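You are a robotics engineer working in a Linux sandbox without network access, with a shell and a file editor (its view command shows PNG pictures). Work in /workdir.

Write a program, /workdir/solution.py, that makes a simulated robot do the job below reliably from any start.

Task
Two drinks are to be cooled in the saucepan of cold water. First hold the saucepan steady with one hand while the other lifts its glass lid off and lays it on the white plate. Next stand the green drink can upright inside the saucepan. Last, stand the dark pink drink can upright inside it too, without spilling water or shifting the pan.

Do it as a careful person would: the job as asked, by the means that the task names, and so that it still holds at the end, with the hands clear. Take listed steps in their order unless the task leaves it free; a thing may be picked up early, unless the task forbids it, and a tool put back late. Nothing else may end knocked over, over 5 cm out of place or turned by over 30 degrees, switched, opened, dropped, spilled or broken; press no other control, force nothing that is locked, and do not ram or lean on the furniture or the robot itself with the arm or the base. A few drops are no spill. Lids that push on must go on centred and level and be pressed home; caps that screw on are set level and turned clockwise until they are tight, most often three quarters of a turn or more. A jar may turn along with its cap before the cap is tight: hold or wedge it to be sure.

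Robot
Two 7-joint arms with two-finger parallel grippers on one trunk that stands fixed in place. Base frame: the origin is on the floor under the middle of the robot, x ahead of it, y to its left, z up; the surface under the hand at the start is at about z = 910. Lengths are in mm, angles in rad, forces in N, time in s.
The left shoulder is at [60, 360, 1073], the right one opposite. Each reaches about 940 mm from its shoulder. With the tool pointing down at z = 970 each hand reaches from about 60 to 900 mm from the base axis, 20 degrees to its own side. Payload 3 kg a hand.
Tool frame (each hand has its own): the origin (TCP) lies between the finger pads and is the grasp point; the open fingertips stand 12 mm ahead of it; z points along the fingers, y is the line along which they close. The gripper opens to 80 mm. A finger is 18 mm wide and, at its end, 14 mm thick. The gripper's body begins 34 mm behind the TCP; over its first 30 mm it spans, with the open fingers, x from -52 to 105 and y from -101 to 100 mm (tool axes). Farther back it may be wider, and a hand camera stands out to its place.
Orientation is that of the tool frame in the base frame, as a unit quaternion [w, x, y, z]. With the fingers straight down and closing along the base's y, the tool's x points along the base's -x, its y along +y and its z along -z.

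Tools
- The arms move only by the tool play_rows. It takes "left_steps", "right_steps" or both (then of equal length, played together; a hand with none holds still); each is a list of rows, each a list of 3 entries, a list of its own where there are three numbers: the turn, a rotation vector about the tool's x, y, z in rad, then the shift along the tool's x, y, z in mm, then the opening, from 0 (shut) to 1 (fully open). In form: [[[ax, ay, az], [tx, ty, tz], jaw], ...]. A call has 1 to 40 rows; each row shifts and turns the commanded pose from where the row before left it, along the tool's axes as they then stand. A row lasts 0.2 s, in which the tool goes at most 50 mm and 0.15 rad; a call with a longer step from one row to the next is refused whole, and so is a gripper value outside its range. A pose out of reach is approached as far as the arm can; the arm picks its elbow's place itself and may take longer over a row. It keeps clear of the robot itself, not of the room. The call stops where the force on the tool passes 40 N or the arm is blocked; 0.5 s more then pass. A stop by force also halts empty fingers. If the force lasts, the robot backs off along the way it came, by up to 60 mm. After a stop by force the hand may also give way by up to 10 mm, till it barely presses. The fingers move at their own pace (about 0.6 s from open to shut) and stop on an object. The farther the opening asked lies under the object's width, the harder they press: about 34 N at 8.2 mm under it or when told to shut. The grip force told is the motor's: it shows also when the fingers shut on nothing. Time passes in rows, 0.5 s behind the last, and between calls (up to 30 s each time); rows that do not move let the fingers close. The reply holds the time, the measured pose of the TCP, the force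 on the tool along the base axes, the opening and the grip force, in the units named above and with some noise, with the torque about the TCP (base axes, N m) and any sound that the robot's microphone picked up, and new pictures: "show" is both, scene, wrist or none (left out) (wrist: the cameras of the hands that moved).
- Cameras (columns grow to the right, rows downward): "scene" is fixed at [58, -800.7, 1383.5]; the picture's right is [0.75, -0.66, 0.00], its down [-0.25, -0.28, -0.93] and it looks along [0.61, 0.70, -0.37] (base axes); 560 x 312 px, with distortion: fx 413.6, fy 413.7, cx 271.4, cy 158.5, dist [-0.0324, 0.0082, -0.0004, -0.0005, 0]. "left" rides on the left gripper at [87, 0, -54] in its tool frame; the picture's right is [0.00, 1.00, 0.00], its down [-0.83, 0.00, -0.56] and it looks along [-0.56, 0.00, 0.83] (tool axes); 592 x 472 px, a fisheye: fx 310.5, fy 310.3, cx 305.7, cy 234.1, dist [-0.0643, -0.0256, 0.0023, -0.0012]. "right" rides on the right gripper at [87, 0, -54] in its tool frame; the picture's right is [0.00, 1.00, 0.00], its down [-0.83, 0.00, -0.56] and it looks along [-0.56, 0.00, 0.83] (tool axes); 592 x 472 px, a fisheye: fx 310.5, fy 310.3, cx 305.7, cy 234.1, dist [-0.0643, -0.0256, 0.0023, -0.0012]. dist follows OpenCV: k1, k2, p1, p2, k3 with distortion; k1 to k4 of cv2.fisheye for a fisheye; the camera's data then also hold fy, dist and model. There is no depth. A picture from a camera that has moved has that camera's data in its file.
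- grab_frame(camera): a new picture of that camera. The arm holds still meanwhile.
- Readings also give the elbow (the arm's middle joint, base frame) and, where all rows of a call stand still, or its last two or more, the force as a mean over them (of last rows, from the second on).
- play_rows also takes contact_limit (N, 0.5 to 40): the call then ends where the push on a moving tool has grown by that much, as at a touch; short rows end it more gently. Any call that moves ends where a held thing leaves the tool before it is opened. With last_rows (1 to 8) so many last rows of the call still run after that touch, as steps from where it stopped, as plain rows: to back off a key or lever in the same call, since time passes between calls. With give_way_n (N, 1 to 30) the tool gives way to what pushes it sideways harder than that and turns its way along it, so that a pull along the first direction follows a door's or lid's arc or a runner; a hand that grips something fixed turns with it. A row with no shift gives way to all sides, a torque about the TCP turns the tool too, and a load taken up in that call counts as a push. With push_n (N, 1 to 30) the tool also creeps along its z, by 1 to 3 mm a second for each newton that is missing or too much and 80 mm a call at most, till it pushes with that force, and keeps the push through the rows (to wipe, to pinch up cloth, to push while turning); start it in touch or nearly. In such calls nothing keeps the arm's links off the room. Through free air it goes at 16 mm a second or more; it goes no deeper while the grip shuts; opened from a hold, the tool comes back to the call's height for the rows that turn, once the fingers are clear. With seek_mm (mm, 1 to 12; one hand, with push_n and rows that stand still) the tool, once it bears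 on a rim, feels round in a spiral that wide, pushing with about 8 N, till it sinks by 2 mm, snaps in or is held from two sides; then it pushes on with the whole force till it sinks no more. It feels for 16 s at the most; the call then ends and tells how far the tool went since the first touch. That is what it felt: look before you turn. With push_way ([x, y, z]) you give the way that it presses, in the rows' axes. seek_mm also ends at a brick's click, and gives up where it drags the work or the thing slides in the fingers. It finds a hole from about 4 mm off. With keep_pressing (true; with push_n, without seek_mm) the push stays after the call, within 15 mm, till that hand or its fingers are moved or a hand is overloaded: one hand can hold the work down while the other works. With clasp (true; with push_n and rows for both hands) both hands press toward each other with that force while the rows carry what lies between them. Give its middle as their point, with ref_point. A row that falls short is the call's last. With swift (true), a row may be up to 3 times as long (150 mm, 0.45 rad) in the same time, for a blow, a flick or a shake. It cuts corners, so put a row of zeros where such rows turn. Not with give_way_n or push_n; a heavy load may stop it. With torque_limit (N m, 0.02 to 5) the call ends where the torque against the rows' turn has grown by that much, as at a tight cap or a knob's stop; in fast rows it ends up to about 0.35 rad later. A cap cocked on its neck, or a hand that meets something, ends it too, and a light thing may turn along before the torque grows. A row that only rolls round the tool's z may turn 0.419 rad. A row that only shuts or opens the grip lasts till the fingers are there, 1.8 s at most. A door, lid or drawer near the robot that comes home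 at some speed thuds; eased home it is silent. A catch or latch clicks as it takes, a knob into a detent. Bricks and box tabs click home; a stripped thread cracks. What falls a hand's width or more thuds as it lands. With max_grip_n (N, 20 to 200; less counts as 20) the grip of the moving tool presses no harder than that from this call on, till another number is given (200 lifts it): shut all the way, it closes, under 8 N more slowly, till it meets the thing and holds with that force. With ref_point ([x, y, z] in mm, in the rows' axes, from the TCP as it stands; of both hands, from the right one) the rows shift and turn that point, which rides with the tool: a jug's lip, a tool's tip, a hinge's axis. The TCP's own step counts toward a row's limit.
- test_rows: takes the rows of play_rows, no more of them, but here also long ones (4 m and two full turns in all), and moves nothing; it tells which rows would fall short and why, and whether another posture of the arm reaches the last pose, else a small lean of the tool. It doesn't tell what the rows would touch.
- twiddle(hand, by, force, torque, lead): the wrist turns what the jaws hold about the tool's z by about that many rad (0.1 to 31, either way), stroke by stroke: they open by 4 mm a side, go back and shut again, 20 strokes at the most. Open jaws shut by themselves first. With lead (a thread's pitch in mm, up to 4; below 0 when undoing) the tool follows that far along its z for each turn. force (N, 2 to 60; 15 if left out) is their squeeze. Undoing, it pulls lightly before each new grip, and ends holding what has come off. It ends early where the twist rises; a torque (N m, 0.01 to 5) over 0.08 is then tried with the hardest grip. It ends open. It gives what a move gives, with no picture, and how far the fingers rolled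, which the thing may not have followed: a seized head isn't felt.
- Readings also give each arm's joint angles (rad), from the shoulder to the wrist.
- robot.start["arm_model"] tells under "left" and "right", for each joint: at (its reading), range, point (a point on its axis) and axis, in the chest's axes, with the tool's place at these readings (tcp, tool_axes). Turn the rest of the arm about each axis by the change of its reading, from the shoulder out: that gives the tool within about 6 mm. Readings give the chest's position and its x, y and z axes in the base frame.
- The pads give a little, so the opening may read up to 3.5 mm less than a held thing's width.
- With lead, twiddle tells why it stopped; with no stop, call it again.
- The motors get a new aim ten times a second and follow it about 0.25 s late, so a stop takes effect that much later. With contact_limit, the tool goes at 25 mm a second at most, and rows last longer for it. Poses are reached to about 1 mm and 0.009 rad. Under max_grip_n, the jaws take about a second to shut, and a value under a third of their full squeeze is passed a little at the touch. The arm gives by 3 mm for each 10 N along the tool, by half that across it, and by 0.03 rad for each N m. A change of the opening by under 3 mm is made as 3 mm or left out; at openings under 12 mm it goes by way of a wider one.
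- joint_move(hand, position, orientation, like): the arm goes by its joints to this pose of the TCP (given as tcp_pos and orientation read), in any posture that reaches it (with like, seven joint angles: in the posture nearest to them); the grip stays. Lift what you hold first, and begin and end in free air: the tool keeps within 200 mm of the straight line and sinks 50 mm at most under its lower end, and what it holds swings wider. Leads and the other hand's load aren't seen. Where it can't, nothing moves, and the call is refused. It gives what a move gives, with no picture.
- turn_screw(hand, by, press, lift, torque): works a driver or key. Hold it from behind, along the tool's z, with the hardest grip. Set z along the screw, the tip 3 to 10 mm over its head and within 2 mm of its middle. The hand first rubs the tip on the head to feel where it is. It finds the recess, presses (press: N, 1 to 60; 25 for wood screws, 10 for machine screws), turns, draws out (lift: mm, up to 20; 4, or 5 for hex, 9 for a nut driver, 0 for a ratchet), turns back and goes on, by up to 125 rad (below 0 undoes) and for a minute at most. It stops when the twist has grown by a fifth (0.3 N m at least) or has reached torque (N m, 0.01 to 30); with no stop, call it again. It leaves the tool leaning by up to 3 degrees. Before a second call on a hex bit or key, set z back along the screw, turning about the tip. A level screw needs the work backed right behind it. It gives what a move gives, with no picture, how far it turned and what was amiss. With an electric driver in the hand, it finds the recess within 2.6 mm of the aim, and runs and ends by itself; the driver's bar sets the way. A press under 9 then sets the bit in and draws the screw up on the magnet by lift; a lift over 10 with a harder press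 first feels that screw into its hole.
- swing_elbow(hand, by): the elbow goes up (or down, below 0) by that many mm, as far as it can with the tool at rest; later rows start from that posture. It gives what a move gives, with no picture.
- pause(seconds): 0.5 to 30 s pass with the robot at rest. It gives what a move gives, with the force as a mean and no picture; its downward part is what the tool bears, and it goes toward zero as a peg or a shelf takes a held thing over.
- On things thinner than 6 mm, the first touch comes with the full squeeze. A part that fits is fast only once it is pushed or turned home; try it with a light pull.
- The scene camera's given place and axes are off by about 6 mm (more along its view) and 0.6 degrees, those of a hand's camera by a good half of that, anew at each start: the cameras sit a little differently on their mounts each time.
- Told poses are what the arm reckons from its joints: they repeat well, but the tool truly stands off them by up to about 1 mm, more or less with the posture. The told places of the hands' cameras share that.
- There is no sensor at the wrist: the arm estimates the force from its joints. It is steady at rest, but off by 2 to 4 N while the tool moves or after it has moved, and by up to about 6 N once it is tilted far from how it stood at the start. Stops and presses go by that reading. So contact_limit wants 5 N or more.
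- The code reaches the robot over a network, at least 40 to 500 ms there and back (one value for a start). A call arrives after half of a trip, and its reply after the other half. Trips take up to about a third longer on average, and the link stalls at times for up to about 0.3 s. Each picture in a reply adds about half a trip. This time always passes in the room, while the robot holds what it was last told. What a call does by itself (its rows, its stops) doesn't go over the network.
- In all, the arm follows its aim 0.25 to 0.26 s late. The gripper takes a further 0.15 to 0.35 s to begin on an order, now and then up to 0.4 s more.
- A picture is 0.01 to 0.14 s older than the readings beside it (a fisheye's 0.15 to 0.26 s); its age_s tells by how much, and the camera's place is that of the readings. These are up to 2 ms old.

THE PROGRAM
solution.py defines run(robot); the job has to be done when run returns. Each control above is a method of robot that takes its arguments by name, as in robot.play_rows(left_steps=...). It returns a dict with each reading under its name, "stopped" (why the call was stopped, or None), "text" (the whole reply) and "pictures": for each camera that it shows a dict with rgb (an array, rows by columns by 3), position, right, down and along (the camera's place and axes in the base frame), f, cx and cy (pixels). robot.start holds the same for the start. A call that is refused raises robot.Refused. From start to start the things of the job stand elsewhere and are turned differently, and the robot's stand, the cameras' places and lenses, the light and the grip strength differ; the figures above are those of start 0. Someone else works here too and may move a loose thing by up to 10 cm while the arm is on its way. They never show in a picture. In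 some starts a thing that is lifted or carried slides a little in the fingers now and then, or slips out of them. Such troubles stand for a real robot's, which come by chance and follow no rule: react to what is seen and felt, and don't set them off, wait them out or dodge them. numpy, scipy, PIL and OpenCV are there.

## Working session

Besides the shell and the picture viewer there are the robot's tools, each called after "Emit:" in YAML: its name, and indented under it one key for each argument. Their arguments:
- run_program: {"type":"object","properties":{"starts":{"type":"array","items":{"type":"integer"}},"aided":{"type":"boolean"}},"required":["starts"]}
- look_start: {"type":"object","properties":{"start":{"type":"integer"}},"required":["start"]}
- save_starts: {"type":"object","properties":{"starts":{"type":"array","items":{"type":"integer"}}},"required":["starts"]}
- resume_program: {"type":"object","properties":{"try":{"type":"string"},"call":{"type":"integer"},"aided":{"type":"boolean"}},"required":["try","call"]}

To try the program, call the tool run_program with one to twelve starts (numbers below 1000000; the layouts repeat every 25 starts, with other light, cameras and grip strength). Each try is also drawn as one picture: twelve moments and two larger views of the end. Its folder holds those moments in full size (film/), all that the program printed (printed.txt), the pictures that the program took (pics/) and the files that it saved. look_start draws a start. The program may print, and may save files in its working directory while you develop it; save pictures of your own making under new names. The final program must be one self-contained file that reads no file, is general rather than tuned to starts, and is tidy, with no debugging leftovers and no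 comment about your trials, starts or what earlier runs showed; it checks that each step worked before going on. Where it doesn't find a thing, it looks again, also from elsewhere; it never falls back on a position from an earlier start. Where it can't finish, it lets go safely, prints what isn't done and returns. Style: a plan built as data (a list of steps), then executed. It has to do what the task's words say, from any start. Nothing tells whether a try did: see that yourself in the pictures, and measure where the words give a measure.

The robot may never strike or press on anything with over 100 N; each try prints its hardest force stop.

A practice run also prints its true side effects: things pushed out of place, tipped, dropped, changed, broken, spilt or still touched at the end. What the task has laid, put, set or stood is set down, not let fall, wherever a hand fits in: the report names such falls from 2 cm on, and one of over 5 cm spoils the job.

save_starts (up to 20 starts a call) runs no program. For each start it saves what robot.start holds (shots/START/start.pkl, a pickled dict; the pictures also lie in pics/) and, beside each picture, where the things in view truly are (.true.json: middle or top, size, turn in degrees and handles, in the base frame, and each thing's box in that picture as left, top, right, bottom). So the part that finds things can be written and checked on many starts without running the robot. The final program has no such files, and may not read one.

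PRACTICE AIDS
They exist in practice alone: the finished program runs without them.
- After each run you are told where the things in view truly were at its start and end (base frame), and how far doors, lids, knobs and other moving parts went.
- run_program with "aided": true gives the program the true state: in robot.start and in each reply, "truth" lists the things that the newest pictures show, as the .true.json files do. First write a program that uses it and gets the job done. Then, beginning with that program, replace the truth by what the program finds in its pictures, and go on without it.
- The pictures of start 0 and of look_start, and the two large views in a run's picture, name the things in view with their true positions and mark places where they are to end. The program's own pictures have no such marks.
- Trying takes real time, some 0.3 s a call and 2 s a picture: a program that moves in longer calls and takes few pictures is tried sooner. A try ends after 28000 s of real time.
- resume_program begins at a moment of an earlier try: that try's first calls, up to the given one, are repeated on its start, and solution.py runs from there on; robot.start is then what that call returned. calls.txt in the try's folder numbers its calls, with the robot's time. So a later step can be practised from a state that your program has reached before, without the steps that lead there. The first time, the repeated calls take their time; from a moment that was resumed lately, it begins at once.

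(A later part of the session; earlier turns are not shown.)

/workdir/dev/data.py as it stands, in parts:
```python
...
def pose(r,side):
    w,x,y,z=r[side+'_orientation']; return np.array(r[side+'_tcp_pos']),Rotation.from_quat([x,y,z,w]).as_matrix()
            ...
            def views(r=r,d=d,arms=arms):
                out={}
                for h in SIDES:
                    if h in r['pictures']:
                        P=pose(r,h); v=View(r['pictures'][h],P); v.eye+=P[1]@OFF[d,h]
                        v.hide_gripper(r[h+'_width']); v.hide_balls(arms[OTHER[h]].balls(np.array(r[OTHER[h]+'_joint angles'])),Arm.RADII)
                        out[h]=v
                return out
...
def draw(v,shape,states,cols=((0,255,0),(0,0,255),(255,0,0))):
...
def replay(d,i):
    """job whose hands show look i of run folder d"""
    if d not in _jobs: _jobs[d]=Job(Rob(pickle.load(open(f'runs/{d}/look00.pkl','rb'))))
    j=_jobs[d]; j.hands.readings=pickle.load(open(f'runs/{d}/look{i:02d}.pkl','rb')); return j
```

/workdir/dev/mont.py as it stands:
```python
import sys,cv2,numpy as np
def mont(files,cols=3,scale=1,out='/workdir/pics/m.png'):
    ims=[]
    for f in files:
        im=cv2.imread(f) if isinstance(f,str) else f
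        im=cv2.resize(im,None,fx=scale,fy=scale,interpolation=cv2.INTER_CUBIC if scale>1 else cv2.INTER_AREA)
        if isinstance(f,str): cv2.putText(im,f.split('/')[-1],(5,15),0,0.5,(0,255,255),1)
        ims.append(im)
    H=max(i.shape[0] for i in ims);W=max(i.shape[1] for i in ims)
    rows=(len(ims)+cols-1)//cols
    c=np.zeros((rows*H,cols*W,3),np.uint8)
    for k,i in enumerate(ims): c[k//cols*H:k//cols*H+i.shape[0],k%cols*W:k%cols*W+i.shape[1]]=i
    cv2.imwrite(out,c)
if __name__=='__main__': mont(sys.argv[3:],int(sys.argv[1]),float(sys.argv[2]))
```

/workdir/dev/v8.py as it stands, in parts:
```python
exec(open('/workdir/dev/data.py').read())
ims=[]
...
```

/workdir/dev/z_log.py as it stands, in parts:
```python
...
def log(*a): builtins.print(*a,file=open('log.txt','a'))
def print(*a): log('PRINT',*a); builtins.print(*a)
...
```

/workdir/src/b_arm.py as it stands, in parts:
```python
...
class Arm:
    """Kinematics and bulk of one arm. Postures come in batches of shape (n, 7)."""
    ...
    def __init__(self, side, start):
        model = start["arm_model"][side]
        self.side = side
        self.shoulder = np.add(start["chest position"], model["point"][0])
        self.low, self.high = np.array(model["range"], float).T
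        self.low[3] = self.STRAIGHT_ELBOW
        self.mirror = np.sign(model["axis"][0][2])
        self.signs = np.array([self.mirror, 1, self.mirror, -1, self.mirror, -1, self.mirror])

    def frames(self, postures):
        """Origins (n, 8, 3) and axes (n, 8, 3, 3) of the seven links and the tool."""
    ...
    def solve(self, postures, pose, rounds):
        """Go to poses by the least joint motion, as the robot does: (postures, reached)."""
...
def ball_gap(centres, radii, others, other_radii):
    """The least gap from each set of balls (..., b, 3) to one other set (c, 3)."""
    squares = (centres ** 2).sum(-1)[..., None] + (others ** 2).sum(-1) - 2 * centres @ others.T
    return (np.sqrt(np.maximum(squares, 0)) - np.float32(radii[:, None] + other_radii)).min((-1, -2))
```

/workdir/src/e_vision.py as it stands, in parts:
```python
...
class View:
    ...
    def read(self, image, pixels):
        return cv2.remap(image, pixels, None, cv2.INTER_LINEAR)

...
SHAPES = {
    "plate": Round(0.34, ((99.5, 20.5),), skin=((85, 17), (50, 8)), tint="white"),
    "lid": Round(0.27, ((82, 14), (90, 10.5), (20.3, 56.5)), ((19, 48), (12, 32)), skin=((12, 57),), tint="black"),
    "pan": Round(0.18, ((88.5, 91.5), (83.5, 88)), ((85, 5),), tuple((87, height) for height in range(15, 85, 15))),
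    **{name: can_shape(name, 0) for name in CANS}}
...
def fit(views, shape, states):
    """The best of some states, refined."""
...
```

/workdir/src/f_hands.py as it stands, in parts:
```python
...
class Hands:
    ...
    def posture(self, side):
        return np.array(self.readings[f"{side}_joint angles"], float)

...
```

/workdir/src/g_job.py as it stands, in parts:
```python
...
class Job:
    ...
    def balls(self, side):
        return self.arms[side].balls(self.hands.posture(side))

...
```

Emit:
run_program:
  starts: [6,7,12,14,16,20]
  aided: true

```text
start 6: the program ran to its end; ended at 214 s after 88 calls; force stops 0; side effects: none; picture: runs/008_start6/film.png
truly, at the start (base frame, mm): saucepan middle [501.0, -257.0, 959.0], turned 121.0 degrees; saucepan lid middle [544.0, -328.0, 1025.0], turned 121.0 degrees; greasy plate middle [626.0, 278.0, 920.0], turned -41.0 degrees; drink can middle [847.0, 58.0, 977.0], turned -49.0 degrees; drink can middle [772.0, -100.0, 977.0], turned 1.0 degrees; dishwasher tablet middle [730.0, -291.0, 917.0], turned 90.0 degrees; dishwasher tablet middle [730.0, -231.0, 917.0], turned 115.0 degrees; dishwasher tablet middle [730.0, -171.0, 917.0], turned 140.0 degrees
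truly, at the end (base frame, mm): saucepan middle [502.0, -256.0, 959.0], turned 121.0 degrees; saucepan lid middle [625.0, 278.0, 952.0], turned -170.0 degrees; greasy plate middle [626.0, 279.0, 920.0], turned -40.0 degrees; drink can middle [546.0, -288.0, 982.0], turned -104.0 degrees; drink can middle [547.0, -363.0, 982.0], turned 9.0 degrees; tap spout middle [842.0, 654.0, 1182.0], turned to 0.0 degrees (shut 0.0, open 60.0); dishwasher tablet middle [730.0, -291.0, 917.0], turned 90.0 degrees; dishwasher tablet middle [730.0, -231.0, 917.0], turned 115.0 degrees
truly, parts that move: top kitchen sink unit drawer slides from 0 (shut) to 475 (open) mm: 0 at the start, 0 to 0 on the way, 0 at the end; second kitchen sink unit drawer slides from 0 (shut) to 475 (open) mm: 0 at the start, 0 to 0 on the way, 0 at the end; tap lever turns from 0 (shut) to 40 (open) degrees: -0 at the start, -0 to -0 on the way, -0 at the end; tap spout turns from 0 (shut) to 60 (open) degrees: 0 at the start, 0 to 0 on the way, 0 at the end
Done: the lid lies on the plate and both cans stand in the pan.

start 7: the program ran to its end; ended at 206 s after 89 calls; force stops 0; side effects: none; picture: runs/008_start7/film.png
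truly, at the start (base frame, mm): saucepan middle [537.0, -248.0, 959.0], turned -26.0 degrees; saucepan lid middle [462.0, -212.0, 1025.0], turned -26.0 degrees; greasy plate middle [576.0, 234.0, 920.0], turned -79.0 degrees; drink can middle [775.0, 76.0, 977.0], turned -110.0 degrees; drink can middle [961.0, -254.0, 977.0], turned 98.0 degrees; dishwasher tablet middle [780.0, -291.0, 917.0], turned 90.0 degrees; dishwasher tablet middle [780.0, -231.0, 917.0], turned 115.0 degrees; dishwasher tablet middle [780.0, -171.0, 917.0], turned 140.0 degrees
truly, at the end (base frame, mm): saucepan middle [536.0, -250.0, 959.0], turned -26.0 degrees; saucepan lid middle [575.0, 236.0, 952.0], turned 23.0 degrees; greasy plate middle [576.0, 235.0, 920.0], turned -78.0 degrees; drink can middle [442.0, -179.0, 982.0], turned -156.0 degrees; saucepan top [462.0, -213.0, 915.0], turned -26.0 degrees; drink can middle [484.0, -242.0, 982.0], turned -149.0 degrees
truly, parts that move: top kitchen sink unit drawer slides from 0 (shut) to 475 (open) mm: 0 at the start, 0 to 0 on the way, 0 at the end; second kitchen sink unit drawer slides from 0 (shut) to 475 (open) mm: 0 at the start, 0 to 0 on the way, 0 at the end
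Done: the lid lies on the plate and both cans stand in the pan.

start 12: the program ran to its end; ended at 426 s after 166 calls; force stops 0; side effects: none; picture: runs/008_start12/film.png
truly, at the start (base frame, mm): saucepan middle [659.0, 111.0, 959.0], turned -1.0 degrees; saucepan lid middle [576.0, 113.0, 1025.0], turned -1.0 degrees; greasy plate middle [584.0, 344.0, 920.0], turned -103.0 degrees; drink can middle [875.0, 260.0, 977.0], turned -64.0 degrees; saucepan top [576.0, 113.0, 915.0], turned -1.0 degrees; drink can middle [892.0, 62.0, 977.0], turned 98.0 degrees; dishwasher tablet middle [780.0, -121.0, 917.0], turned 140.0 degrees; dishwasher tablet middle [780.0, -181.0, 917.0], turned 115.0 degrees; dishwasher tablet middle [780.0, -241.0, 917.0], turned 90.0 degrees
truly, at the end (base frame, mm): saucepan middle [661.0, 117.0, 959.0], turned 1.0 degrees; saucepan lid middle [584.0, 343.0, 952.0], turned 28.0 degrees; greasy plate middle [584.0, 344.0, 920.0], turned -103.0 degrees; drink can middle [610.0, 96.0, 982.0], turned -99.0 degrees; saucepan top [577.0, 116.0, 915.0], turned 1.0 degrees; drink can middle [546.0, 137.0, 982.0], turned 81.0 degrees; tap spout middle [892.0, 704.0, 1182.0], turned to 0.0 degrees (shut 0.0, open 60.0)
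truly, parts that move: top kitchen sink unit drawer slides from 0 (shut) to 475 (open) mm: 0 at the start, 0 to 0 on the way, 0 at the end; second kitchen sink unit drawer slides from 0 (shut) to 475 (open) mm: 0 at the start, 0 to 0 on the way, 0 at the end; tap spout turns from 0 (shut) to 60 (open) degrees: 0 at the start, 0 to 0 on the way, 0 at the end; tap lever turns from 0 (shut) to 40 (open) degrees: -0 at the start, -0 to -0 on the way, -0 at the end
Trying to hold the pan and lay its lid on the plate: the lid is not where it was.
Trying to hold the pan and lay its lid on the plate: the lid is not where it was.
Trying to hold the pan and lay its lid on the plate: the lid is not where it was.
Trying to hold the pan and lay its lid on the plate: the lid is not where it was.
Done: the lid lies on the plate and both cans stand in the pan.

start 14: the program ran to its end; ended at 405 s after 134 calls; force stops 0; side effects: none; picture: runs/008_start14/film.png
truly, at the start (base frame, mm): saucepan middle [530.0, -257.0, 959.0], turned 109.0 degrees; saucepan lid middle [557.0, -336.0, 1025.0], turned 109.0 degrees; greasy plate middle [673.0, 235.0, 920.0], turned -114.0 degrees; drink can middle [718.0, -147.0, 977.0], turned 89.0 degrees; saucepan top [557.0, -336.0, 915.0], turned 109.0 degrees; drink can middle [891.0, -271.0, 977.0], turned 44.0 degrees; dishwasher tablet middle [730.0, -341.0, 917.0], turned 90.0 degrees; dishwasher tablet middle [730.0, -281.0, 917.0], turned 115.0 degrees
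truly, at the end (base frame, mm): saucepan middle [530.0, -257.0, 959.0], turned 110.0 degrees; saucepan lid middle [558.0, -335.0, 1025.0], turned 110.0 degrees; greasy plate middle [673.0, 235.0, 920.0], turned -114.0 degrees; drink can middle [718.0, -147.0, 977.0], turned 89.0 degrees; drink can middle [891.0, -271.0, 977.0], turned 44.0 degrees; dishwasher tablet middle [730.0, -281.0, 917.0], turned 115.0 degrees; dishwasher tablet middle [730.0, -341.0, 917.0], turned 90.0 degrees; dishwasher tablet middle [730.0, -221.0, 917.0], turned 140.0 degrees; top kitchen sink unit drawer middle [616.0, -198.0, 786.0], slid to 0.0 (shut 0.0, open 475.0); second kitchen sink unit drawer middle [616.0, -198.0, 641.0], slid to 0.0 (shut 0.0, open 475.0)
truly, parts that move: top kitchen sink unit drawer slides from 0 (shut) to 475 (open) mm: 0 at the start, 0 to 0 on the way, 0 at the end; second kitchen sink unit drawer slides from 0 (shut) to 475 (open) mm: 0 at the start, 0 to 0 on the way, 0 at the end
Trying to hold the pan and lay its lid on the plate: the left hand was held up: it fell short.
Trying to hold the pan and lay its lid on the plate: the left hand was held up: it fell short.
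Trying to hold the pan and lay its lid on the plate: the left hand was held up: it fell short.
Trying to hold the pan and lay its lid on the plate: the left hand was held up: it fell short.
Trying to hold the pan and lay its lid on the plate: the left hand was held up: it fell short.
Trying to hold the pan and lay its lid on the plate: the way planned for the left arm is not free.
Trying to hold the pan and lay its lid on the plate: the way planned for the left arm is not free.
Not done: hold the pan and lay its lid on the plate; stand the green can in the pan; stand the pink can in the pan; take the hands clear.

start 16: the program ran to its end; ended at 382 s after 155 calls; force stops 0; side effects: none; picture: runs/008_start16/film.png
truly, at the start (base frame, mm): saucepan middle [341.0, -106.0, 959.0], turned 141.0 degrees; saucepan lid middle [405.0, -159.0, 1025.0], turned 141.0 degrees; greasy plate middle [327.0, 238.0, 920.0], turned -77.0 degrees; drink can middle [752.0, -90.0, 977.0], turned -95.0 degrees; drink can middle [617.0, 85.0, 977.0], turned -8.0 degrees; dishwasher tablet middle [580.0, -291.0, 917.0], turned 90.0 degrees; dishwasher tablet middle [580.0, -231.0, 917.0], turned 115.0 degrees; dishwasher tablet middle [580.0, -171.0, 917.0], turned 140.0 degrees
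truly, at the end (base frame, mm): saucepan middle [340.0, -107.0, 959.0], turned 141.0 degrees; saucepan lid middle [324.0, 240.0, 952.0], turned 161.0 degrees; greasy plate middle [327.0, 238.0, 920.0], turned -77.0 degrees; drink can middle [442.0, -158.0, 982.0], turned 176.0 degrees; saucepan top [405.0, -159.0, 915.0], turned 141.0 degrees; drink can middle [367.0, -157.0, 982.0], turned 65.0 degrees; dishwasher tablet middle [580.0, -231.0, 917.0], turned 115.0 degrees; dishwasher tablet middle [580.0, -291.0, 917.0], turned 90.0 degrees
truly, parts that move: top kitchen sink unit drawer slides from 0 (shut) to 475 (open) mm: 0 at the start, 0 to 0 on the way, 0 at the end; second kitchen sink unit drawer slides from 0 (shut) to 475 (open) mm: 0 at the start, 0 to 0 on the way, 0 at the end
Trying to hold the pan and lay its lid on the plate: the way planned for the left arm is not free.
Trying to hold the pan and lay its lid on the plate: the way planned for the left arm is not free.
Trying to hold the pan and lay its lid on the plate: the pan has moved.
Trying to hold the pan and lay its lid on the plate: the way planned for the left arm is not free.
Done: the lid lies on the plate and both cans stand in the pan.

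start 20: the program ran to its end; ended at 194 s after 84 calls; force stops 0; side effects: none; picture: runs/008_start20/film.png
truly, at the start (base frame, mm): saucepan middle [711.0, 188.0, 959.0], turned -19.0 degrees; saucepan lid middle [633.0, 216.0, 1025.0], turned -19.0 degrees; greasy plate middle [348.0, 666.0, 920.0], turned 104.0 degrees; drink can middle [637.0, 511.0, 977.0], turned -48.0 degrees; drink can middle [878.0, 499.0, 977.0], turned -163.0 degrees; dishwasher tablet middle [708.0, 466.0, 917.0], turned -175.0 degrees
truly, at the end (base frame, mm): saucepan middle [712.0, 189.0, 959.0], turned -19.0 degrees; saucepan lid middle [347.0, 666.0, 952.0], turned 95.0 degrees; greasy plate middle [348.0, 666.0, 920.0], turned 104.0 degrees; drink can middle [670.0, 213.0, 982.0], turned -59.0 degrees; drink can middle [596.0, 219.0, 982.0], turned 172.0 degrees; tap spout middle [204.0, 1129.0, 1182.0], turned to 0.0 degrees (shut 0.0, open 60.0)
truly, parts that move: top kitchen sink unit drawer slides from 0 (shut) to 475 (open) mm: 0 at the start, 0 to 0 on the way, 0 at the end; second kitchen sink unit drawer slides from 0 (shut) to 475 (open) mm: 0 at the start, 0 to 0 on the way, 0 at the end; tap spout turns from 0 (shut) to 60 (open) degrees: 0 at the start, 0 to 0 on the way, 0 at the end
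Done: the lid lies on the plate and both cans stand in the pan.
```

```bash
cd /workdir && grep -c "" runs/008_*/log.txt; grep -E "BAD|REFUSED|MOVED|FIND_COUNTER" runs/008_*/log.txt | cut -c1-220; echo; grep -v "^  " runs/008_start12/log.txt | sed -n 6,26p | cut -c1-150; echo; sed -n 8,42p runs/008_start14/log.txt | cut -c1-170
```

```text
runs/008_start12/log.txt:192
runs/008_start14/log.txt:161
runs/008_start16/log.txt:181
runs/008_start20/log.txt:98
runs/008_start6/log.txt:102
runs/008_start7/log.txt:103
runs/008_start12/log.txt:FIND_COUNTER (True, np.float64(419.3613163398824), np.float64(-0.1616342959088602))
runs/008_start14/log.txt:FIND_COUNTER (True, np.float64(366.83507537725467), np.float64(0.0833195521797276))
runs/008_start16/log.txt:FIND_COUNTER (True, np.float64(217.89564910707003), np.float64(-0.34794901075163875))
runs/008_start20/log.txt:FIND_COUNTER (True, np.float64(464.0248641722216), np.float64(44.870882199118796))
runs/008_start6/log.txt:FIND_COUNTER (True, np.float64(366.767753565863), np.float64(-0.7216595808635456))
runs/008_start7/log.txt:FIND_COUNTER (True, np.float64(417.82493584838204), np.float64(-0.15522223533042212))

LOOK 1 find  LID(577,113)e1 PLA(585,342)e2 GRE(875,259)e1 PIN(892,60)e2 PAN(577,113,-2d)e1
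LOOK 1 find  LID(577,113)e1 PLA(585,342)e2 GRE(875,259)e1 PIN(892,60)e2 PAN(577,113,-2d)e1
PLAN_LID_MOVE right pan c3.3 lean46 sl-45 cam0.1 / left lid c0.4 lean16 sl0 cam-0.3
LOOK 2 aim  LID(575,114)e1 PLA(583,344)e1 GRE(874,258)e2 PIN(890,60)e3 PAN(575,114,-2d)e2
LOOK 3 aim  LID(575,114)e1 PLA(584,344)e0 GRE(875,258)e2 PIN(891,61)e2 PAN(575,114,-2d)e2
LOOK 4 aim  LID(576,114)e1 PLA(584,345)e1 GRE(875,259)e2 PIN(891,61)e2 PAN(576,114,-1d)e2
LOOK 5 aim  LID(576,113)e1 PLA(584,345)e1 GRE(875,259)e1 pin(891,61) pan(576,114,-1d)
LOOK 6 aim  LID(576,114)e0 PLA(584,343)e1 GRE(875,259)e1 pin(891,61) pan(576,114,-1d)
LOOK 7 aim  lid(576,114) PLA(584,343)e1 GRE(876,258)e2 pin(891,61) pan(576,114,-1d)
PRINT Trying to hold the pan and lay its lid on the plate: the lid is not where it was.
LOOK 8 find  LID(576,114)e0 PLA(583,345)e1 GRE(875,259)e1 PIN(890,60)e3 PAN(576,114,-0d)e1
LOOK 8 find  LID(576,114)e0 PLA(583,344)e1 GRE(874,259)e1 PIN(890,60)e3 PAN(576,114,-0d)e1
PLAN_LID_MOVE right pan c2.9 lean33 sl-32 cam0.1 / left lid c0.6 lean28 sl0 cam-0.5
LOOK 9 aim  LID(576,115)e1 PLA(584,344)e1 GRE(875,258)e2 PIN(891,60)e3 PAN(576,115,-2d)e1
LOOK 10 aim  LID(576,114)e0 PLA(584,344)e0 GRE(874,257)e3 PIN(890,60)e2 PAN(576,114,-1d)e1
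LOOK 11 aim  LID(576,114)e0 PLA(584,345)e1 GRE(874,259)e1 PIN(890,60)e2 PAN(576,114,-1d)e1
LOOK 12 aim  LID(576,114)e0 PLA(585,345)e1 GRE(874,259)e2 pin(890,60) pan(576,114,-1d)
LOOK 13 aim  LID(576,114)e0 PLA(585,345)e1 GRE(875,258)e2 pin(890,60) pan(576,114,-1d)
LOOK 14 aim  lid(576,114) PLA(586,344)e2 GRE(874,258)e2 pin(890,60) pan(576,114,-1d)
PRINT Trying to hold the pan and lay its lid on the plate: the lid is not where it was.
LOOK 15 find  LID(576,114)e0 PLA(585,346)e2 GRE(875,258)e2 PIN(891,60)e2 PAN(576,114,-1d)e1

LOOK 1 find  LID(556,-336)e1 PLA(667,233)e6 GRE(716,-147)e2 PIN(887,-268)e5 PAN(556,-336,110d)e1
LOOK 1 find  LID(556,-337)e1 PLA(667,233)e6 GRE(716,-147)e2 PIN(886,-268)e5 PAN(556,-337,110d)e1
PLAN_LID_MOVE right pan c4.6 lean56 sl-48 cam0.4 / left lid c2.0 lean26 sl0 cam0.4
  33.9 travel l [595.1, 32.7, 1372.3] F [-0.5, 1.1, -3.0] w 80.1 0.1 dq 0.06   
  36.0 travel r [394.6, -93.7, 1165.1] F [-2.3, -1.4, -0.9] w 80.1 0.0 dq 0.01   
LOOK 2 aim  LID(556,-337)e1 PLA(670,233)e4 GRE(717,-147)e1 PIN(886,-267)e7 PAN(556,-337,109d)e1
  39.3 take r [428.6, -106.0, 1036.5] F [-2.3, -1.7, 1.0] w 80.1 0.0    
LOOK 3 aim  LID(556,-337)e1 PLA(670,233)e4 GRE(714,-147)e4 PIN(888,-266)e6 PAN(556,-337,109d)e1
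  43.3 take r [483.3, -127.5, 998.3] F [-2.4, -1.9, -0.8] w 80.1 0.1    
LOOK 4 aim  LID(556,-337)e1 pla(670,233) GRE(715,-146)e3 PIN(891,-267)e4 PAN(556,-337,109d)e1
  45.9 take r [484.3, -126.9, 998.2] F [-2.0, -2.7, -1.3] w 80.1 0.1    
  48.1 grip r [484.2, -127.0, 998.1] F [-2.7, -2.8, -0.9] w 21.3 22.0    
  51.8 travel l [529.1, -297.4, 1164.4] F [0.0, -0.2, -0.4] w 80.1 0.0 dq 0.02   
LOOK 5 aim  LID(558,-337)e1 PLA(670,233)e4 GRE(717,-146)e2 PIN(892,-270)e2 pan(556,-337,109d)
  54.8 take l [540.3, -312.1, 1105.0] F [-1.3, -0.9, -1.0] w 80.1 0.1    
LOOK 6 aim  LID(558,-337)e1 pla(670,233) GRE(717,-146)e2 PIN(892,-270)e2 pan(556,-337,109d)
  60.2 take l [554.6, -332.4, 1051.3] F [-1.6, -0.5, -1.0] w 80.1 0.0   ['left hand out of reach, approached as far as the arm can'] 
PRINT Trying to hold the pan and lay its lid on the plate: the left hand was held up: it fell short.
  61.7 grip l [554.7, -332.2, 1051.7] F [-1.6, -0.5, -0.9] w 80.1 0.1    
  65.5 release l [536.4, -256.4, 1158.7] F [-1.0, -0.6, -0.3] w 80.1 0.1    
  67.8 grip r [484.2, -126.8, 998.2] F [-3.1, -1.3, -0.5] w 80.1 0.1    
  71.9 release r [358.8, -96.9, 1172.3] F [-1.7, -1.4, -1.3] w 80.1 0.1    
LOOK 7 find  LID(558,-336)e1 PLA(670,235)e3 GRE(717,-146)e1 PIN(893,-270)e2 PAN(558,-336,110d)e1
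LOOK 7 find  LID(558,-336)e1 PLA(670,236)e3 GRE(718,-146)e1 PIN(893,-270)e2 PAN(558,-336,110d)e1
PLAN_LID_MOVE right pan c4.4 lean51 sl-47 cam0.3 / left lid c2.2 lean24 sl0 cam-0.4
  93.3 travel l [607.4, -10.9, 1326.0] F [1.0, -0.1, -1.7] w 80.1 0.0 dq 0.07   
  94.6 travel r [398.7, -112.0, 1164.9] F [-2.9, -0.7, -1.2] w 80.1 0.0 dq 0.01   
LOOK 8 aim  LID(558,-336)e1 PLA(670,232)e5 GRE(716,-146)e2 PIN(887,-267)e6 PAN(558,-336,110d)e1
  98.0 take r [427.3, -118.1, 1041.9] F [-2.3, -1.9, 0.2] w 80.1 0.0    
LOOK 9 aim  LID(558,-336)e1 PLA(670,232)e5 GRE(715,-147)e3 PIN(890,-267)e4 PAN(558,-336,110d)e1
  102.1 take r [482.1, -127.7, 998.0] F [-1.7, -1.1, -0.1] w 80.1 0.2    
LOOK 10 aim  LID(558,-336)e1 PLA(670,232)e5 GRE(716,-146)e2 PIN(891,-268)e3 PAN(558,-336,110d)e1
  104.8 take r [483.8, -126.8, 998.2] F [-2.9, -2.5, -0.7] w 80.1 0.0    
  107.1 grip r [483.8, -127.0, 998.1] F [-3.2, -3.2, -0.2] w 21.3 21.5    
  109.4 travel l [538.0, -295.1, 1165.0] F [-0.4, 1.1, -0.4] w 80.1 0.0 dq 0.02   
```

```bash
cd /workdir && grep -E "PLAN|reach|PRINT" runs/008_start14/log.txt | cut -c1-170; grep -E "reach|clear" runs/008_*/log.txt | grep -v start14 | cut -c1-200; head -20 runs/008_start14/calls.txt | cut -c1-300; echo; grep -v "^  " runs/008_start16/log.txt | sed -n 6,45p | cut -c1-150
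```

```text
PLAN_LID_MOVE right pan c4.6 lean56 sl-48 cam0.4 / left lid c2.0 lean26 sl0 cam0.4
  60.2 take l [554.6, -332.4, 1051.3] F [-1.6, -0.5, -1.0] w 80.1 0.0   ['left hand out of reach, approached as far as the arm can'] 
PRINT Trying to hold the pan and lay its lid on the plate: the left hand was held up: it fell short.
PLAN_LID_MOVE right pan c4.4 lean51 sl-47 cam0.3 / left lid c2.2 lean24 sl0 cam-0.4
  118.1 take l [551.9, -328.3, 1061.0] F [-2.3, 0.4, -0.9] w 80.1 0.0   ['left hand out of reach, approached as far as the arm can'] 
PRINT Trying to hold the pan and lay its lid on the plate: the left hand was held up: it fell short.
PLAN_LID_MOVE right pan c3.9 lean48 sl-44 cam0.3 / left lid c1.8 lean25 sl0 cam-0.4
  174.1 take l [552.2, -327.2, 1062.4] F [-0.9, 1.0, -0.7] w 80.1 0.0   ['left hand out of reach, approached as far as the arm can'] 
PRINT Trying to hold the pan and lay its lid on the plate: the left hand was held up: it fell short.
  185.8 release r [388.9, -122.3, 1134.9] F [-1.1, -1.2, -0.9] w 80.1 0.0   ['right hand out of reach, approached as far as the arm can'] 
PLAN_LID_MOVE right pan c4.2 lean45 sl-41 cam0.3 / left lid c1.6 lean26 sl0 cam-0.4
  231.0 take l [552.9, -322.2, 1067.8] F [-1.7, 0.6, -1.1] w 80.1 0.1   ['left hand out of reach, approached as far as the arm can'] 
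PRINT Trying to hold the pan and lay its lid on the plate: the left hand was held up: it fell short.
PLAN_LID_MOVE right pan c5.1 lean64 sl-58 cam0.3 / left lid c1.3 lean23 sl0 cam-0.4
  284.5 take l [554.4, -331.2, 1053.9] F [-2.1, 0.5, 0.9] w 80.1 0.0   ['left hand out of reach, approached as far as the arm can'] 
PRINT Trying to hold the pan and lay its lid on the plate: the left hand was held up: it fell short.
PLAN_LID_MOVE right pan c4.3 lean48 sl-41 cam0.3 / left lid c1.5 lean26 sl0 cam-0.4
PRINT Trying to hold the pan and lay its lid on the plate: the way planned for the left arm is not free.
  351.9 release r [429.9, -112.7, 1059.7] F [-1.6, -0.6, -1.4] w 80.1 0.1   ['right hand out of reach, approached as far as the arm can'] 
PLAN_LID_MOVE right pan c3.1 lean36 sl-32 cam0.2 / left lid c1.5 lean27 sl0 cam-0.5
PRINT Trying to hold the pan and lay its lid on the plate: the way planned for the left arm is not free.
  403.9 release r [468.5, -122.3, 1020.5] F [-0.5, -1.4, 0.1] w 80.1 0.2   ['right hand out of reach, approached as far as the arm can'] 
PRINT Not done: hold the pan and lay its lid on the plate; stand the green can in the pan; stand the pink can in the pan; take the hands clear.
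runs/008_start16/log.txt:  48.5 release r [247.9, -34.5, 1064.2] F [1.3, -0.1, 0.5] w 79.8 0.0   ['right hand out of reach, approached as far as the arm can'] 
runs/008_start16/log.txt:  89.0 release r [249.4, -48.2, 1031.8] F [-0.5, 0.7, -0.1] w 80.0 0.0   ['right hand out of reach, approached as far as the arm can'] 
1 2.4 s play_rows
2 4.2 s play_rows
3 5.1 s play_rows
4 33.9 s joint_move
5 36.0 s joint_move
6 36.9 s play_rows
7 39.3 s play_rows
8 40.2 s play_rows
9 43.3 s play_rows
10 44.2 s play_rows
11 45.9 s play_rows
12 48.1 s play_rows
13 51.8 s joint_move
14 52.7 s play_rows
15 54.8 s play_rows
16 55.8 s play_rows
17 60.2 s play_rows
18 61.7 s play_rows
19 65.5 s play_rows
20 67.8 s play_rows

LOOK 1 find  LID(405,-160)e1 PLA(324,239)e3 GRE(750,-88)e3 PIN(615,86)e2 PAN(405,-160,141d)e2
LOOK 1 find  LID(405,-160)e1 PLA(324,238)e3 GRE(750,-88)e3 PIN(615,86)e2 PAN(405,-160,141d)e2
PLAN_LID_MOVE right pan c0.7 lean5 sl0 cam-0.1 / left lid c2.9 lean0 sl0 cam0.0
LOOK 2 aim  LID(406,-159)e1 PLA(327,236)e2 GRE(755,-90)e3 PIN(618,85)e1 PAN(406,-159,141d)e1
LOOK 3 aim  LID(406,-158)e1 PLA(327,236)e2 GRE(755,-90)e3 PIN(618,85)e1 PAN(406,-158,141d)e0
LOOK 4 aim  LID(406,-158)e1 pla(327,236) GRE(754,-90)e2 PIN(617,85)e1 PAN(406,-158,142d)e0
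LOOK 5 aim  LID(405,-159)e0 pla(327,236) GRE(760,-89)e8 PIN(617,85)e1 pan(406,-158,142d)
PRINT Trying to hold the pan and lay its lid on the plate: the way planned for the left arm is not free.
LOOK 6 find  LID(405,-159)e0 PLA(327,236)e2 GRE(758,-89)e6 PIN(617,85)e1 PAN(405,-159,142d)e1
LOOK 6 find  LID(405,-159)e0 PLA(327,236)e2 GRE(758,-89)e6 PIN(617,85)e1 PAN(405,-159,142d)e1
PLAN_LID_MOVE right pan c0.8 lean8 sl0 cam-0.1 / left lid c2.5 lean0 sl0 cam0.0
LOOK 7 aim  LID(406,-160)e1 PLA(327,236)e2 GRE(754,-90)e2 PIN(617,85)e0 PAN(406,-160,142d)e1
LOOK 8 aim  LID(406,-158)e1 PLA(327,236)e2 GRE(754,-90)e2 PIN(618,86)e2 PAN(406,-158,142d)e2
LOOK 9 aim  LID(405,-158)e1 pla(327,236) GRE(754,-90)e2 PIN(617,87)e2 PAN(405,-158,142d)e1
LOOK 10 aim  LID(405,-159)e1 pla(327,236) GRE(760,-88)e8 PIN(617,87)e2 pan(405,-158,142d)
LOOK 11 aim  LID(405,-160)e0 pla(327,236) GRE(757,-89)e5 PIN(617,87)e2 pan(405,-158,142d)
PRINT Trying to hold the pan and lay its lid on the plate: the way planned for the left arm is not free.
LOOK 12 find  LID(405,-160)e0 pla(327,236) GRE(757,-89)e5 PIN(617,87)e2 PAN(405,-160,142d)e1
LOOK 12 find  LID(405,-160)e0 pla(327,236) GRE(757,-89)e5 PIN(617,87)e2 PAN(405,-160,142d)e1
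LOOK 13 find  LID(405,-160)e0 PLA(324,239)e3 gre(757,-89) PIN(615,86)e2 PAN(405,-160,142d)e1
PLAN_LID_MOVE right pan c1.6 lean22 sl0 cam-0.4 / left lid c3.1 lean7 sl0 cam-0.1
LOOK 14 aim  LID(405,-159)e1 PLA(324,239)e3 GRE(754,-89)e2 PIN(619,86)e2 PAN(405,-159,142d)e1
LOOK 15 aim  LID(406,-159)e2 pla(324,239) GRE(752,-89)e1 PIN(619,87)e3 PAN(406,-159,142d)e2
LOOK 16 aim  LID(405,-159)e1 pla(324,239) GRE(752,-89)e1 PIN(619,87)e2 PAN(405,-159,144d)e0
PRINT Trying to hold the pan and lay its lid on the plate: the pan has moved.
LOOK 17 find  LID(405,-159)e1 pla(324,239) GRE(755,-89)e3 PIN(618,86)e2 PAN(405,-159,142d)e1
LOOK 17 find  LID(405,-159)e1 pla(324,239) GRE(755,-89)e3 PIN(619,87)e2 PAN(405,-159,142d)e1
LOOK 18 find  LID(406,-161)e1 PLA(325,238)e2 GRE(755,-89)e3 PIN(620,87)e3 PAN(406,-161,142d)e2
PLAN_LID_MOVE right pan c1.8 lean11 sl8 cam-0.1 / left lid c2.6 lean0 sl0 cam-0.0
LOOK 19 aim  LID(406,-160)e1 PLA(325,238)e2 GRE(754,-90)e2 PIN(618,85)e1 PAN(406,-160,143d)e1
LOOK 20 aim  LID(406,-159)e1 PLA(325,238)e2 GRE(754,-90)e2 PIN(623,86)e6 PAN(406,-159,142d)e1
LOOK 21 aim  LID(406,-159)e1 pla(325,238) GRE(754,-90)e2 PIN(623,86)e6 PAN(406,-159,142d)e1
LOOK 22 aim  LID(405,-159)e0 pla(325,238) GRE(754,-89)e2 PIN(623,86)e6 pan(406,-159,142d)
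LOOK 23 aim  LID(405,-160)e1 pla(325,238) GRE(756,-89)e4 PIN(623,86)e6 pan(406,-159,142d)
LOOK 24 aim  LID(405,-160)e1 pla(325,238) GRE(756,-89)e4 PIN(623,86)e6 pan(406,-159,142d)
PRINT Trying to hold the pan and lay its lid on the plate: the way planned for the left arm is not free.
LOOK 25 find  LID(405,-159)e0 PLA(326,237)e2 GRE(755,-89)e3 PIN(618,86)e1 PAN(405,-159,143d)e1
LOOK 25 find  LID(405,-159)e0 PLA(326,237)e2 GRE(755,-89)e3 PIN(618,85)e1 PAN(405,-159,143d)e1
PLAN_LID_MOVE right pan c2.0 lean30 sl0 cam-0.5 / left lid c2.7 lean0 sl0 cam0.0
LOOK 26 aim  LID(407,-160)e2 PLA(326,237)e2 GRE(757,-91)e5 PIN(618,85)e1 PAN(407,-160,142d)e3
```

```bash
cd /workdir && cat > /tmp/t.py <<'EOF'
import sys; sys.path.insert(0,'dev')
exec(open('dev/data.py').read())
ims=[]
for d,i,st in (('008_start12',7,[576,114,996,0]),('008_start12',14,[576,114,996,0])):
    j=replay(d,i); vs=j.views()
    for v in vs:
        print(d,i,fit([v],SHAPES['lid'],np.array([st],float)))
        ims.append(draw(v,SHAPES['lid'],[st]))
    print(fit(vs,SHAPES['lid'],np.array([st],float)))
mont(ims,2)
j=replay('008_start14',6); a=j.arms['left']; q=j.hands.posture('left'); print(q, a.low,a.high)
P=j.hands.pose('left'); 
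for dd in (0,20,40,50,60,70):
    qq,ok=a.solve(q[None],((P[0]+dd*P[1][:,2])[None],P[1][None]),10); print(dd,qq,ok, ball_gap(a.balls(qq),Arm.RADII,j.balls('right'),Arm.RADII))
EOF
rm -f pics/m.png; python3 /tmp/t.py
```

```text
008_start12 7 Fit(state=array([576.28, 113.72, 996.  ,   0.  ]), score=np.float64(0.19652448697268873), shown=np.float64(0.5945945945945946), trust=1)
008_start12 7 Fit(state=array([570.39, 108.39, 996.  ,   0.  ]), score=np.float64(0.0), shown=np.float64(0.0), trust=np.float64(2.8833486756749383e-08))
Fit(state=array([576.28, 113.72, 996.  ,   0.  ]), score=np.float64(0.19652448697268873), shown=np.float64(0.5945945945945946), trust=1)
008_start12 14 Fit(state=array([577.64, 114.96, 996.  ,   0.  ]), score=np.float64(0.16414440224811533), shown=np.float64(0.527027027027027), trust=1)
008_start12 14 Fit(state=array([570.38, 108.38, 996.  ,   0.  ]), score=np.float64(0.0), shown=np.float64(0.0), trust=np.float64(2.8758241971051775e-08))
Fit(state=array([577.64, 114.96, 996.  ,   0.  ]), score=np.float64(0.16414440224811533), shown=np.float64(0.527027027027027), trust=1)
[ 0.55  0.79  0.67  1.1  -0.56  0.95 -2.92] [-2.86 -1.73 -2.86  0.47 -2.86 -0.58 -3.65] [2.86 1.73 2.86 3.04 2.86 3.12 2.08]
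0 [[ 0.55  0.79  0.67  1.1  -0.56  0.95 -2.93]] [ True] [62.79]
20 [[ 0.57  0.84  0.65  1.06 -0.57  0.94 -2.93]] [ True] [58.46]
40 [[ 0.59  0.88  0.64  1.02 -0.58  0.93 -2.93]] [ True] [56.24]
50 [[ 0.6   0.91  0.63  0.99 -0.59  0.93 -2.93]] [ True] [54.02]
60 [[ 0.62  0.94  0.63  0.97 -0.59  0.93 -2.94]] [ True] [46.76]
70 [[ 0.63  0.96  0.62  0.94 -0.6   0.93 -2.94]] [ True] [39.42]
```

View /workdir/pics/m.png

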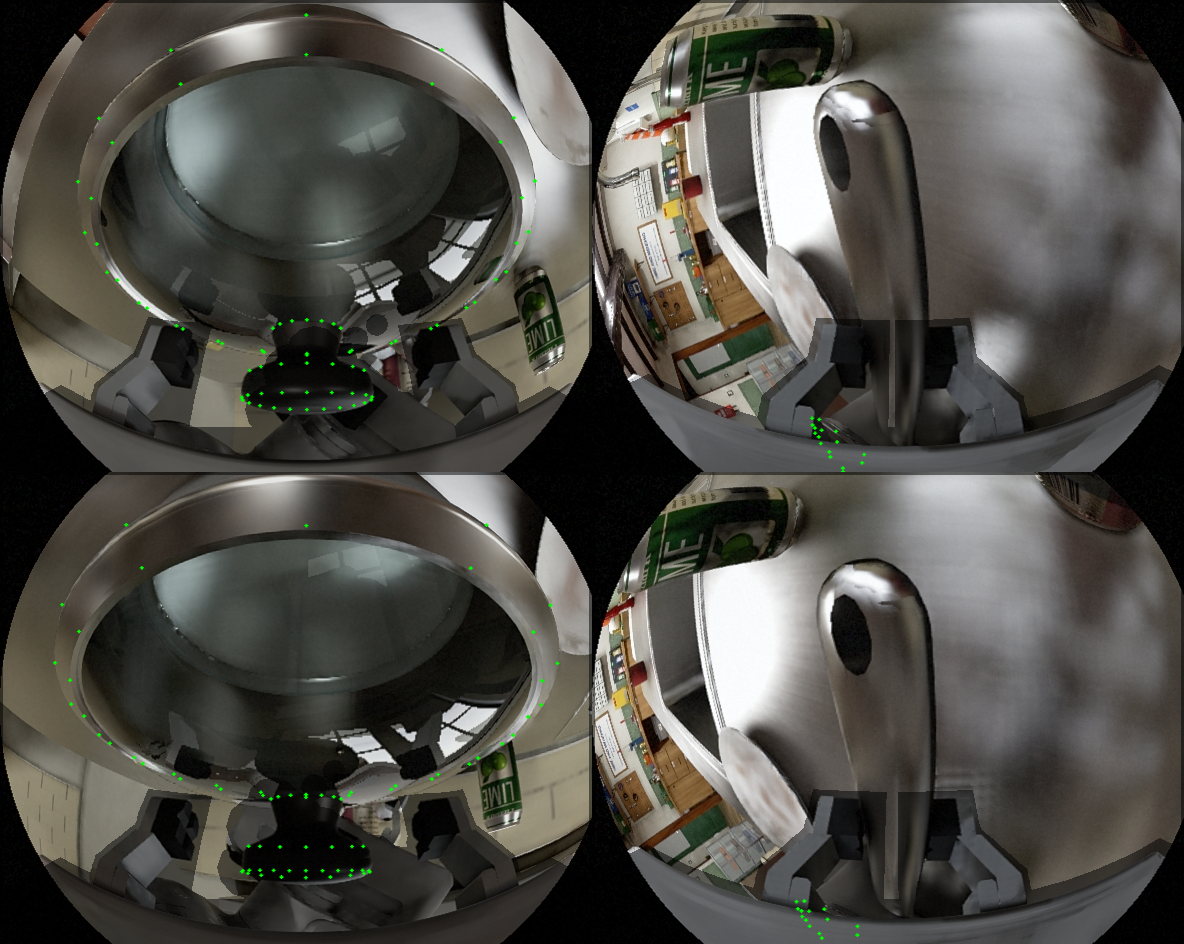

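```bash
cd /workdir && cat > /tmp/t.py <<'EOF'
import sys,re; sys.path.insert(0,'dev')
exec(open('dev/data.py').read())
def seg(a,b,c,d):
    P=np.linspace(a,b,60);Q=np.linspace(c,d,60); return np.linalg.norm(P[:,None]-Q,axis=-1).min()
def report(j,q):
    a=j.arms['left']; B=a.balls(q); C=j.balls('right')
    G=np.linalg.norm(B[:,None]-C,axis=-1)-Arm.RADII[:,None]-Arm.RADII
    idx=np.dstack(np.unravel_index(np.argsort(G.ravel())[:4],G.shape))[0]
    print(' q',q,'r',j.hands.posture('right')); print('  ',[(int(i),int(k),int(G[i,k])) for i,k in idx])
    O=a.frames(q[None])[0][0]; P=j.arms['right'].frames(j.hands.posture('right')[None])[0][0]
    S=[(1,2),(2,3),(3,4),(4,6),(6,7)]
    print(np.array([[seg(O[a],O[b],P[c],P[d]) for c,d in S[2:]] for a,b in S[2:]]).astype(int).tolist())
look=None
for l in open('runs/008_start14/log.txt'):
    if l.startswith('LOOK'): look=int(l.split()[1])
    if 'take l' in l and 'out of reach' in l:
        p=np.array(eval(re.search(r'\[.*?\]',l)[0])); j=replay('008_start14',look); a=j.arms['left']
        q,ok=a.solve(j.hands.posture('left')[None],(p[None],j.hands.pose('left')[1][None]),10); report(j,q[0])
print('ok ones')
for d,i in (('008_start12',7),('008_start12',14),('008_start12',21),('008_start6',7),('008_start20',7),('008_start7',7)):
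    j=replay(d,i); report(j,j.hands.posture('left'))
print(j.hands.robot.start['arm_model'].keys(), j.hands.robot.start['arm_model']['left'].keys())
EOF
python3 /tmp/t.py; grep -B8 -A6 -m2 "not free" runs/008_start16/log.txt | cut -c1-150 | grep -v LOOK
```

```text
 q [ 0.61  0.93  0.63  0.98 -0.59  0.92 -2.93] r [ 0.17 -0.17  0.51  2.58 -1.44  0.75  0.22]
   [(7, 14, 48), (12, 29, 51), (12, 12, 55), (7, 13, 57)]
[[111, 108, 112], [160, 160, 184], [228, 228, 219]]
 q [ 0.73  0.86  0.37  0.99 -0.25  0.91 -0.07] r [ 0.23 -0.21  0.34  2.62 -1.58  0.49  0.24]
   [(19, 19, 30), (12, 12, 34), (12, 29, 45), (12, 18, 46)]
[[116, 114, 117], [139, 139, 175], [204, 204, 220]]
 q [ 0.71  0.86  0.39  0.99 -0.23  0.92 -0.17] r [ 0.59 -0.19 -0.01  2.61 -1.5   0.56  0.13]
   [(19, 19, 34), (12, 12, 37), (11, 29, 46), (12, 18, 47)]
[[119, 109, 110], [141, 141, 173], [207, 207, 222]]
 q [ 0.68  0.83  0.42  1.03 -0.18  0.89 -0.29] r [-0.25 -0.28  0.76  2.63 -1.25  0.3  -0.07]
   [(19, 19, 34), (12, 18, 35), (11, 29, 37), (12, 29, 40)]
[[135, 108, 108], [147, 147, 162], [205, 205, 217]]
 q [ 0.87  0.88  0.15  0.91 -0.1   0.96 -0.03] r [-0.32 -0.25  1.03  2.6  -1.55  0.72  0.49]
   [(7, 12, 52), (7, 13, 53), (19, 19, 59), (7, 14, 62)]
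[[106, 106, 131], [178, 178, 208], [259, 259, 225]]
ok ones
 q [ 0.81 -0.02 -0.36  2.25  0.05  0.63 -0.17] r [ 0.21  0.85  0.48  1.29  0.47  0.56 -2.95]
   [(21, 11, 30), (16, 11, 34), (30, 11, 34), (29, 11, 36)]
[[293, 296, 346], [241, 241, 279], [170, 170, 171]]
 q [ 0.3  -0.06  0.14  2.4  -0.08  0.32  0.14] r [ 0.1   0.98  0.73  1.15 -0.23  0.76 -2.52]
   [(29, 11, 26), (21, 11, 29), (30, 11, 31), (22, 11, 34)]
[[323, 327, 355], [263, 264, 285], [188, 188, 171]]
 q [ 0.23 -0.01  0.21  2.24  0.05  0.64 -0.15] r [ 0.47  0.86  0.08  1.14  0.73  0.82 -3.02]
   [(16, 11, 37), (21, 11, 40), (18, 10, 49), (30, 11, 50)]
[[280, 292, 348], [227, 230, 278], [173, 173, 174]]
 q [ 0.33  1.21  1.29  1.02 -1.11  1.09 -0.01] r [ 1.36 -0.46 -0.72  2.72 -1.35  0.8  -0.34]
   [(12, 29, 40), (12, 18, 49), (12, 22, 52), (19, 19, 57)]
[[183, 147, 135], [192, 190, 173], [221, 221, 217]]
 q [ 0.09  0.12  0.14  2.02  0.07  0.93 -0.82] r [ 0.37  1.23  0.46  0.7   0.21  0.48 -2.52]
   [(21, 11, 51), (29, 11, 59), (30, 11, 62), (22, 11, 65)]
[[326, 326, 346], [290, 287, 288], [215, 215, 206]]
 q [ 0.59  0.34  0.39  1.84 -0.1   0.62 -0.12] r [-0.82  0.46  1.01  1.89 -0.3   1.18 -2.4 ]
   [(16, 11, 70), (15, 10, 71), (17, 11, 72), (16, 10, 73)]
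[[317, 337, 370], [236, 257, 299], [221, 230, 201]]
dict_keys(['left', 'right']) dict_keys(['at', 'range', 'point', 'axis', 'slides', 'tcp', 'tool_axes'])
  32.8 take r [246.5, -31.7, 1063.1] F [0.1, 0.3, 0.4] w 80.0 0.1    
  36.1 take r [251.1, -33.4, 994.5] F [0.0, 0.9, 0.8] w 80.0 0.1    
  38.2 take r [248.9, -36.3, 994.4] F [1.6, 0.2, 0.7] w 80.0 0.1    
  40.2 grip r [248.7, -36.4, 994.5] F [1.2, 0.8, 2.2] w 24.1 20.6    
  42.0 travel l [404.5, -160.4, 1164.9] F [-0.1, -0.6, 1.6] w 80.0 0.1 dq 0.03   
PRINT Trying to hold the pan and lay its lid on the plate: the way planned for the left arm is not free.
  44.5 grip l [404.9, -160.3, 1165.0] F [0.0, -0.7, 1.5] w 80.0 0.0    
  46.7 grip r [248.6, -36.5, 994.3] F [1.5, 0.5, 0.9] w 79.8 0.0    
  48.5 release r [247.9, -34.5, 1064.2] F [1.3, -0.1, 0.5] w 79.8 0.0   ['right hand out of reach, approached as far as the arm can'] 
PLAN_LID_MOVE right pan c0.8 lean8 sl0 cam-0.1 / left lid c2.5 lean0 sl0 cam0.0
--
  74.2 take r [254.4, -40.8, 992.5] F [-0.5, -1.1, 0.2] w 79.8 0.1    
  76.2 take r [254.4, -41.6, 993.8] F [-0.9, -0.3, 0.2] w 79.8 0.1    
  78.0 grip r [254.4, -41.7, 993.8] F [-0.5, -0.8, 0.5] w 23.8 20.7    
  80.0 travel l [405.0, -158.8, 1164.7] F [0.0, -0.9, 1.6] w 80.0 0.1 dq 0.05   
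  82.4 take l [404.9, -158.8, 1112.6] F [-0.6, -0.5, 0.3] w 80.0 0.0    
PRINT Trying to hold the pan and lay its lid on the plate: the way planned for the left arm is not free.
  85.1 grip l [404.8, -159.0, 1112.8] F [-0.6, -0.5, 0.0] w 80.0 0.1    
  87.2 grip r [254.4, -41.7, 993.8] F [-0.7, -0.6, 0.4] w 80.0 0.1    
  89.0 release r [249.4, -48.2, 1031.8] F [-0.5, 0.7, -0.1] w 80.0 0.0   ['right hand out of reach, approached as far as the arm can'] 
  92.5 travel l [396.9, 5.0, 1245.6] F [0.4, 0.1, -0.3] w 80.0 0.2 dq 0.04   
```

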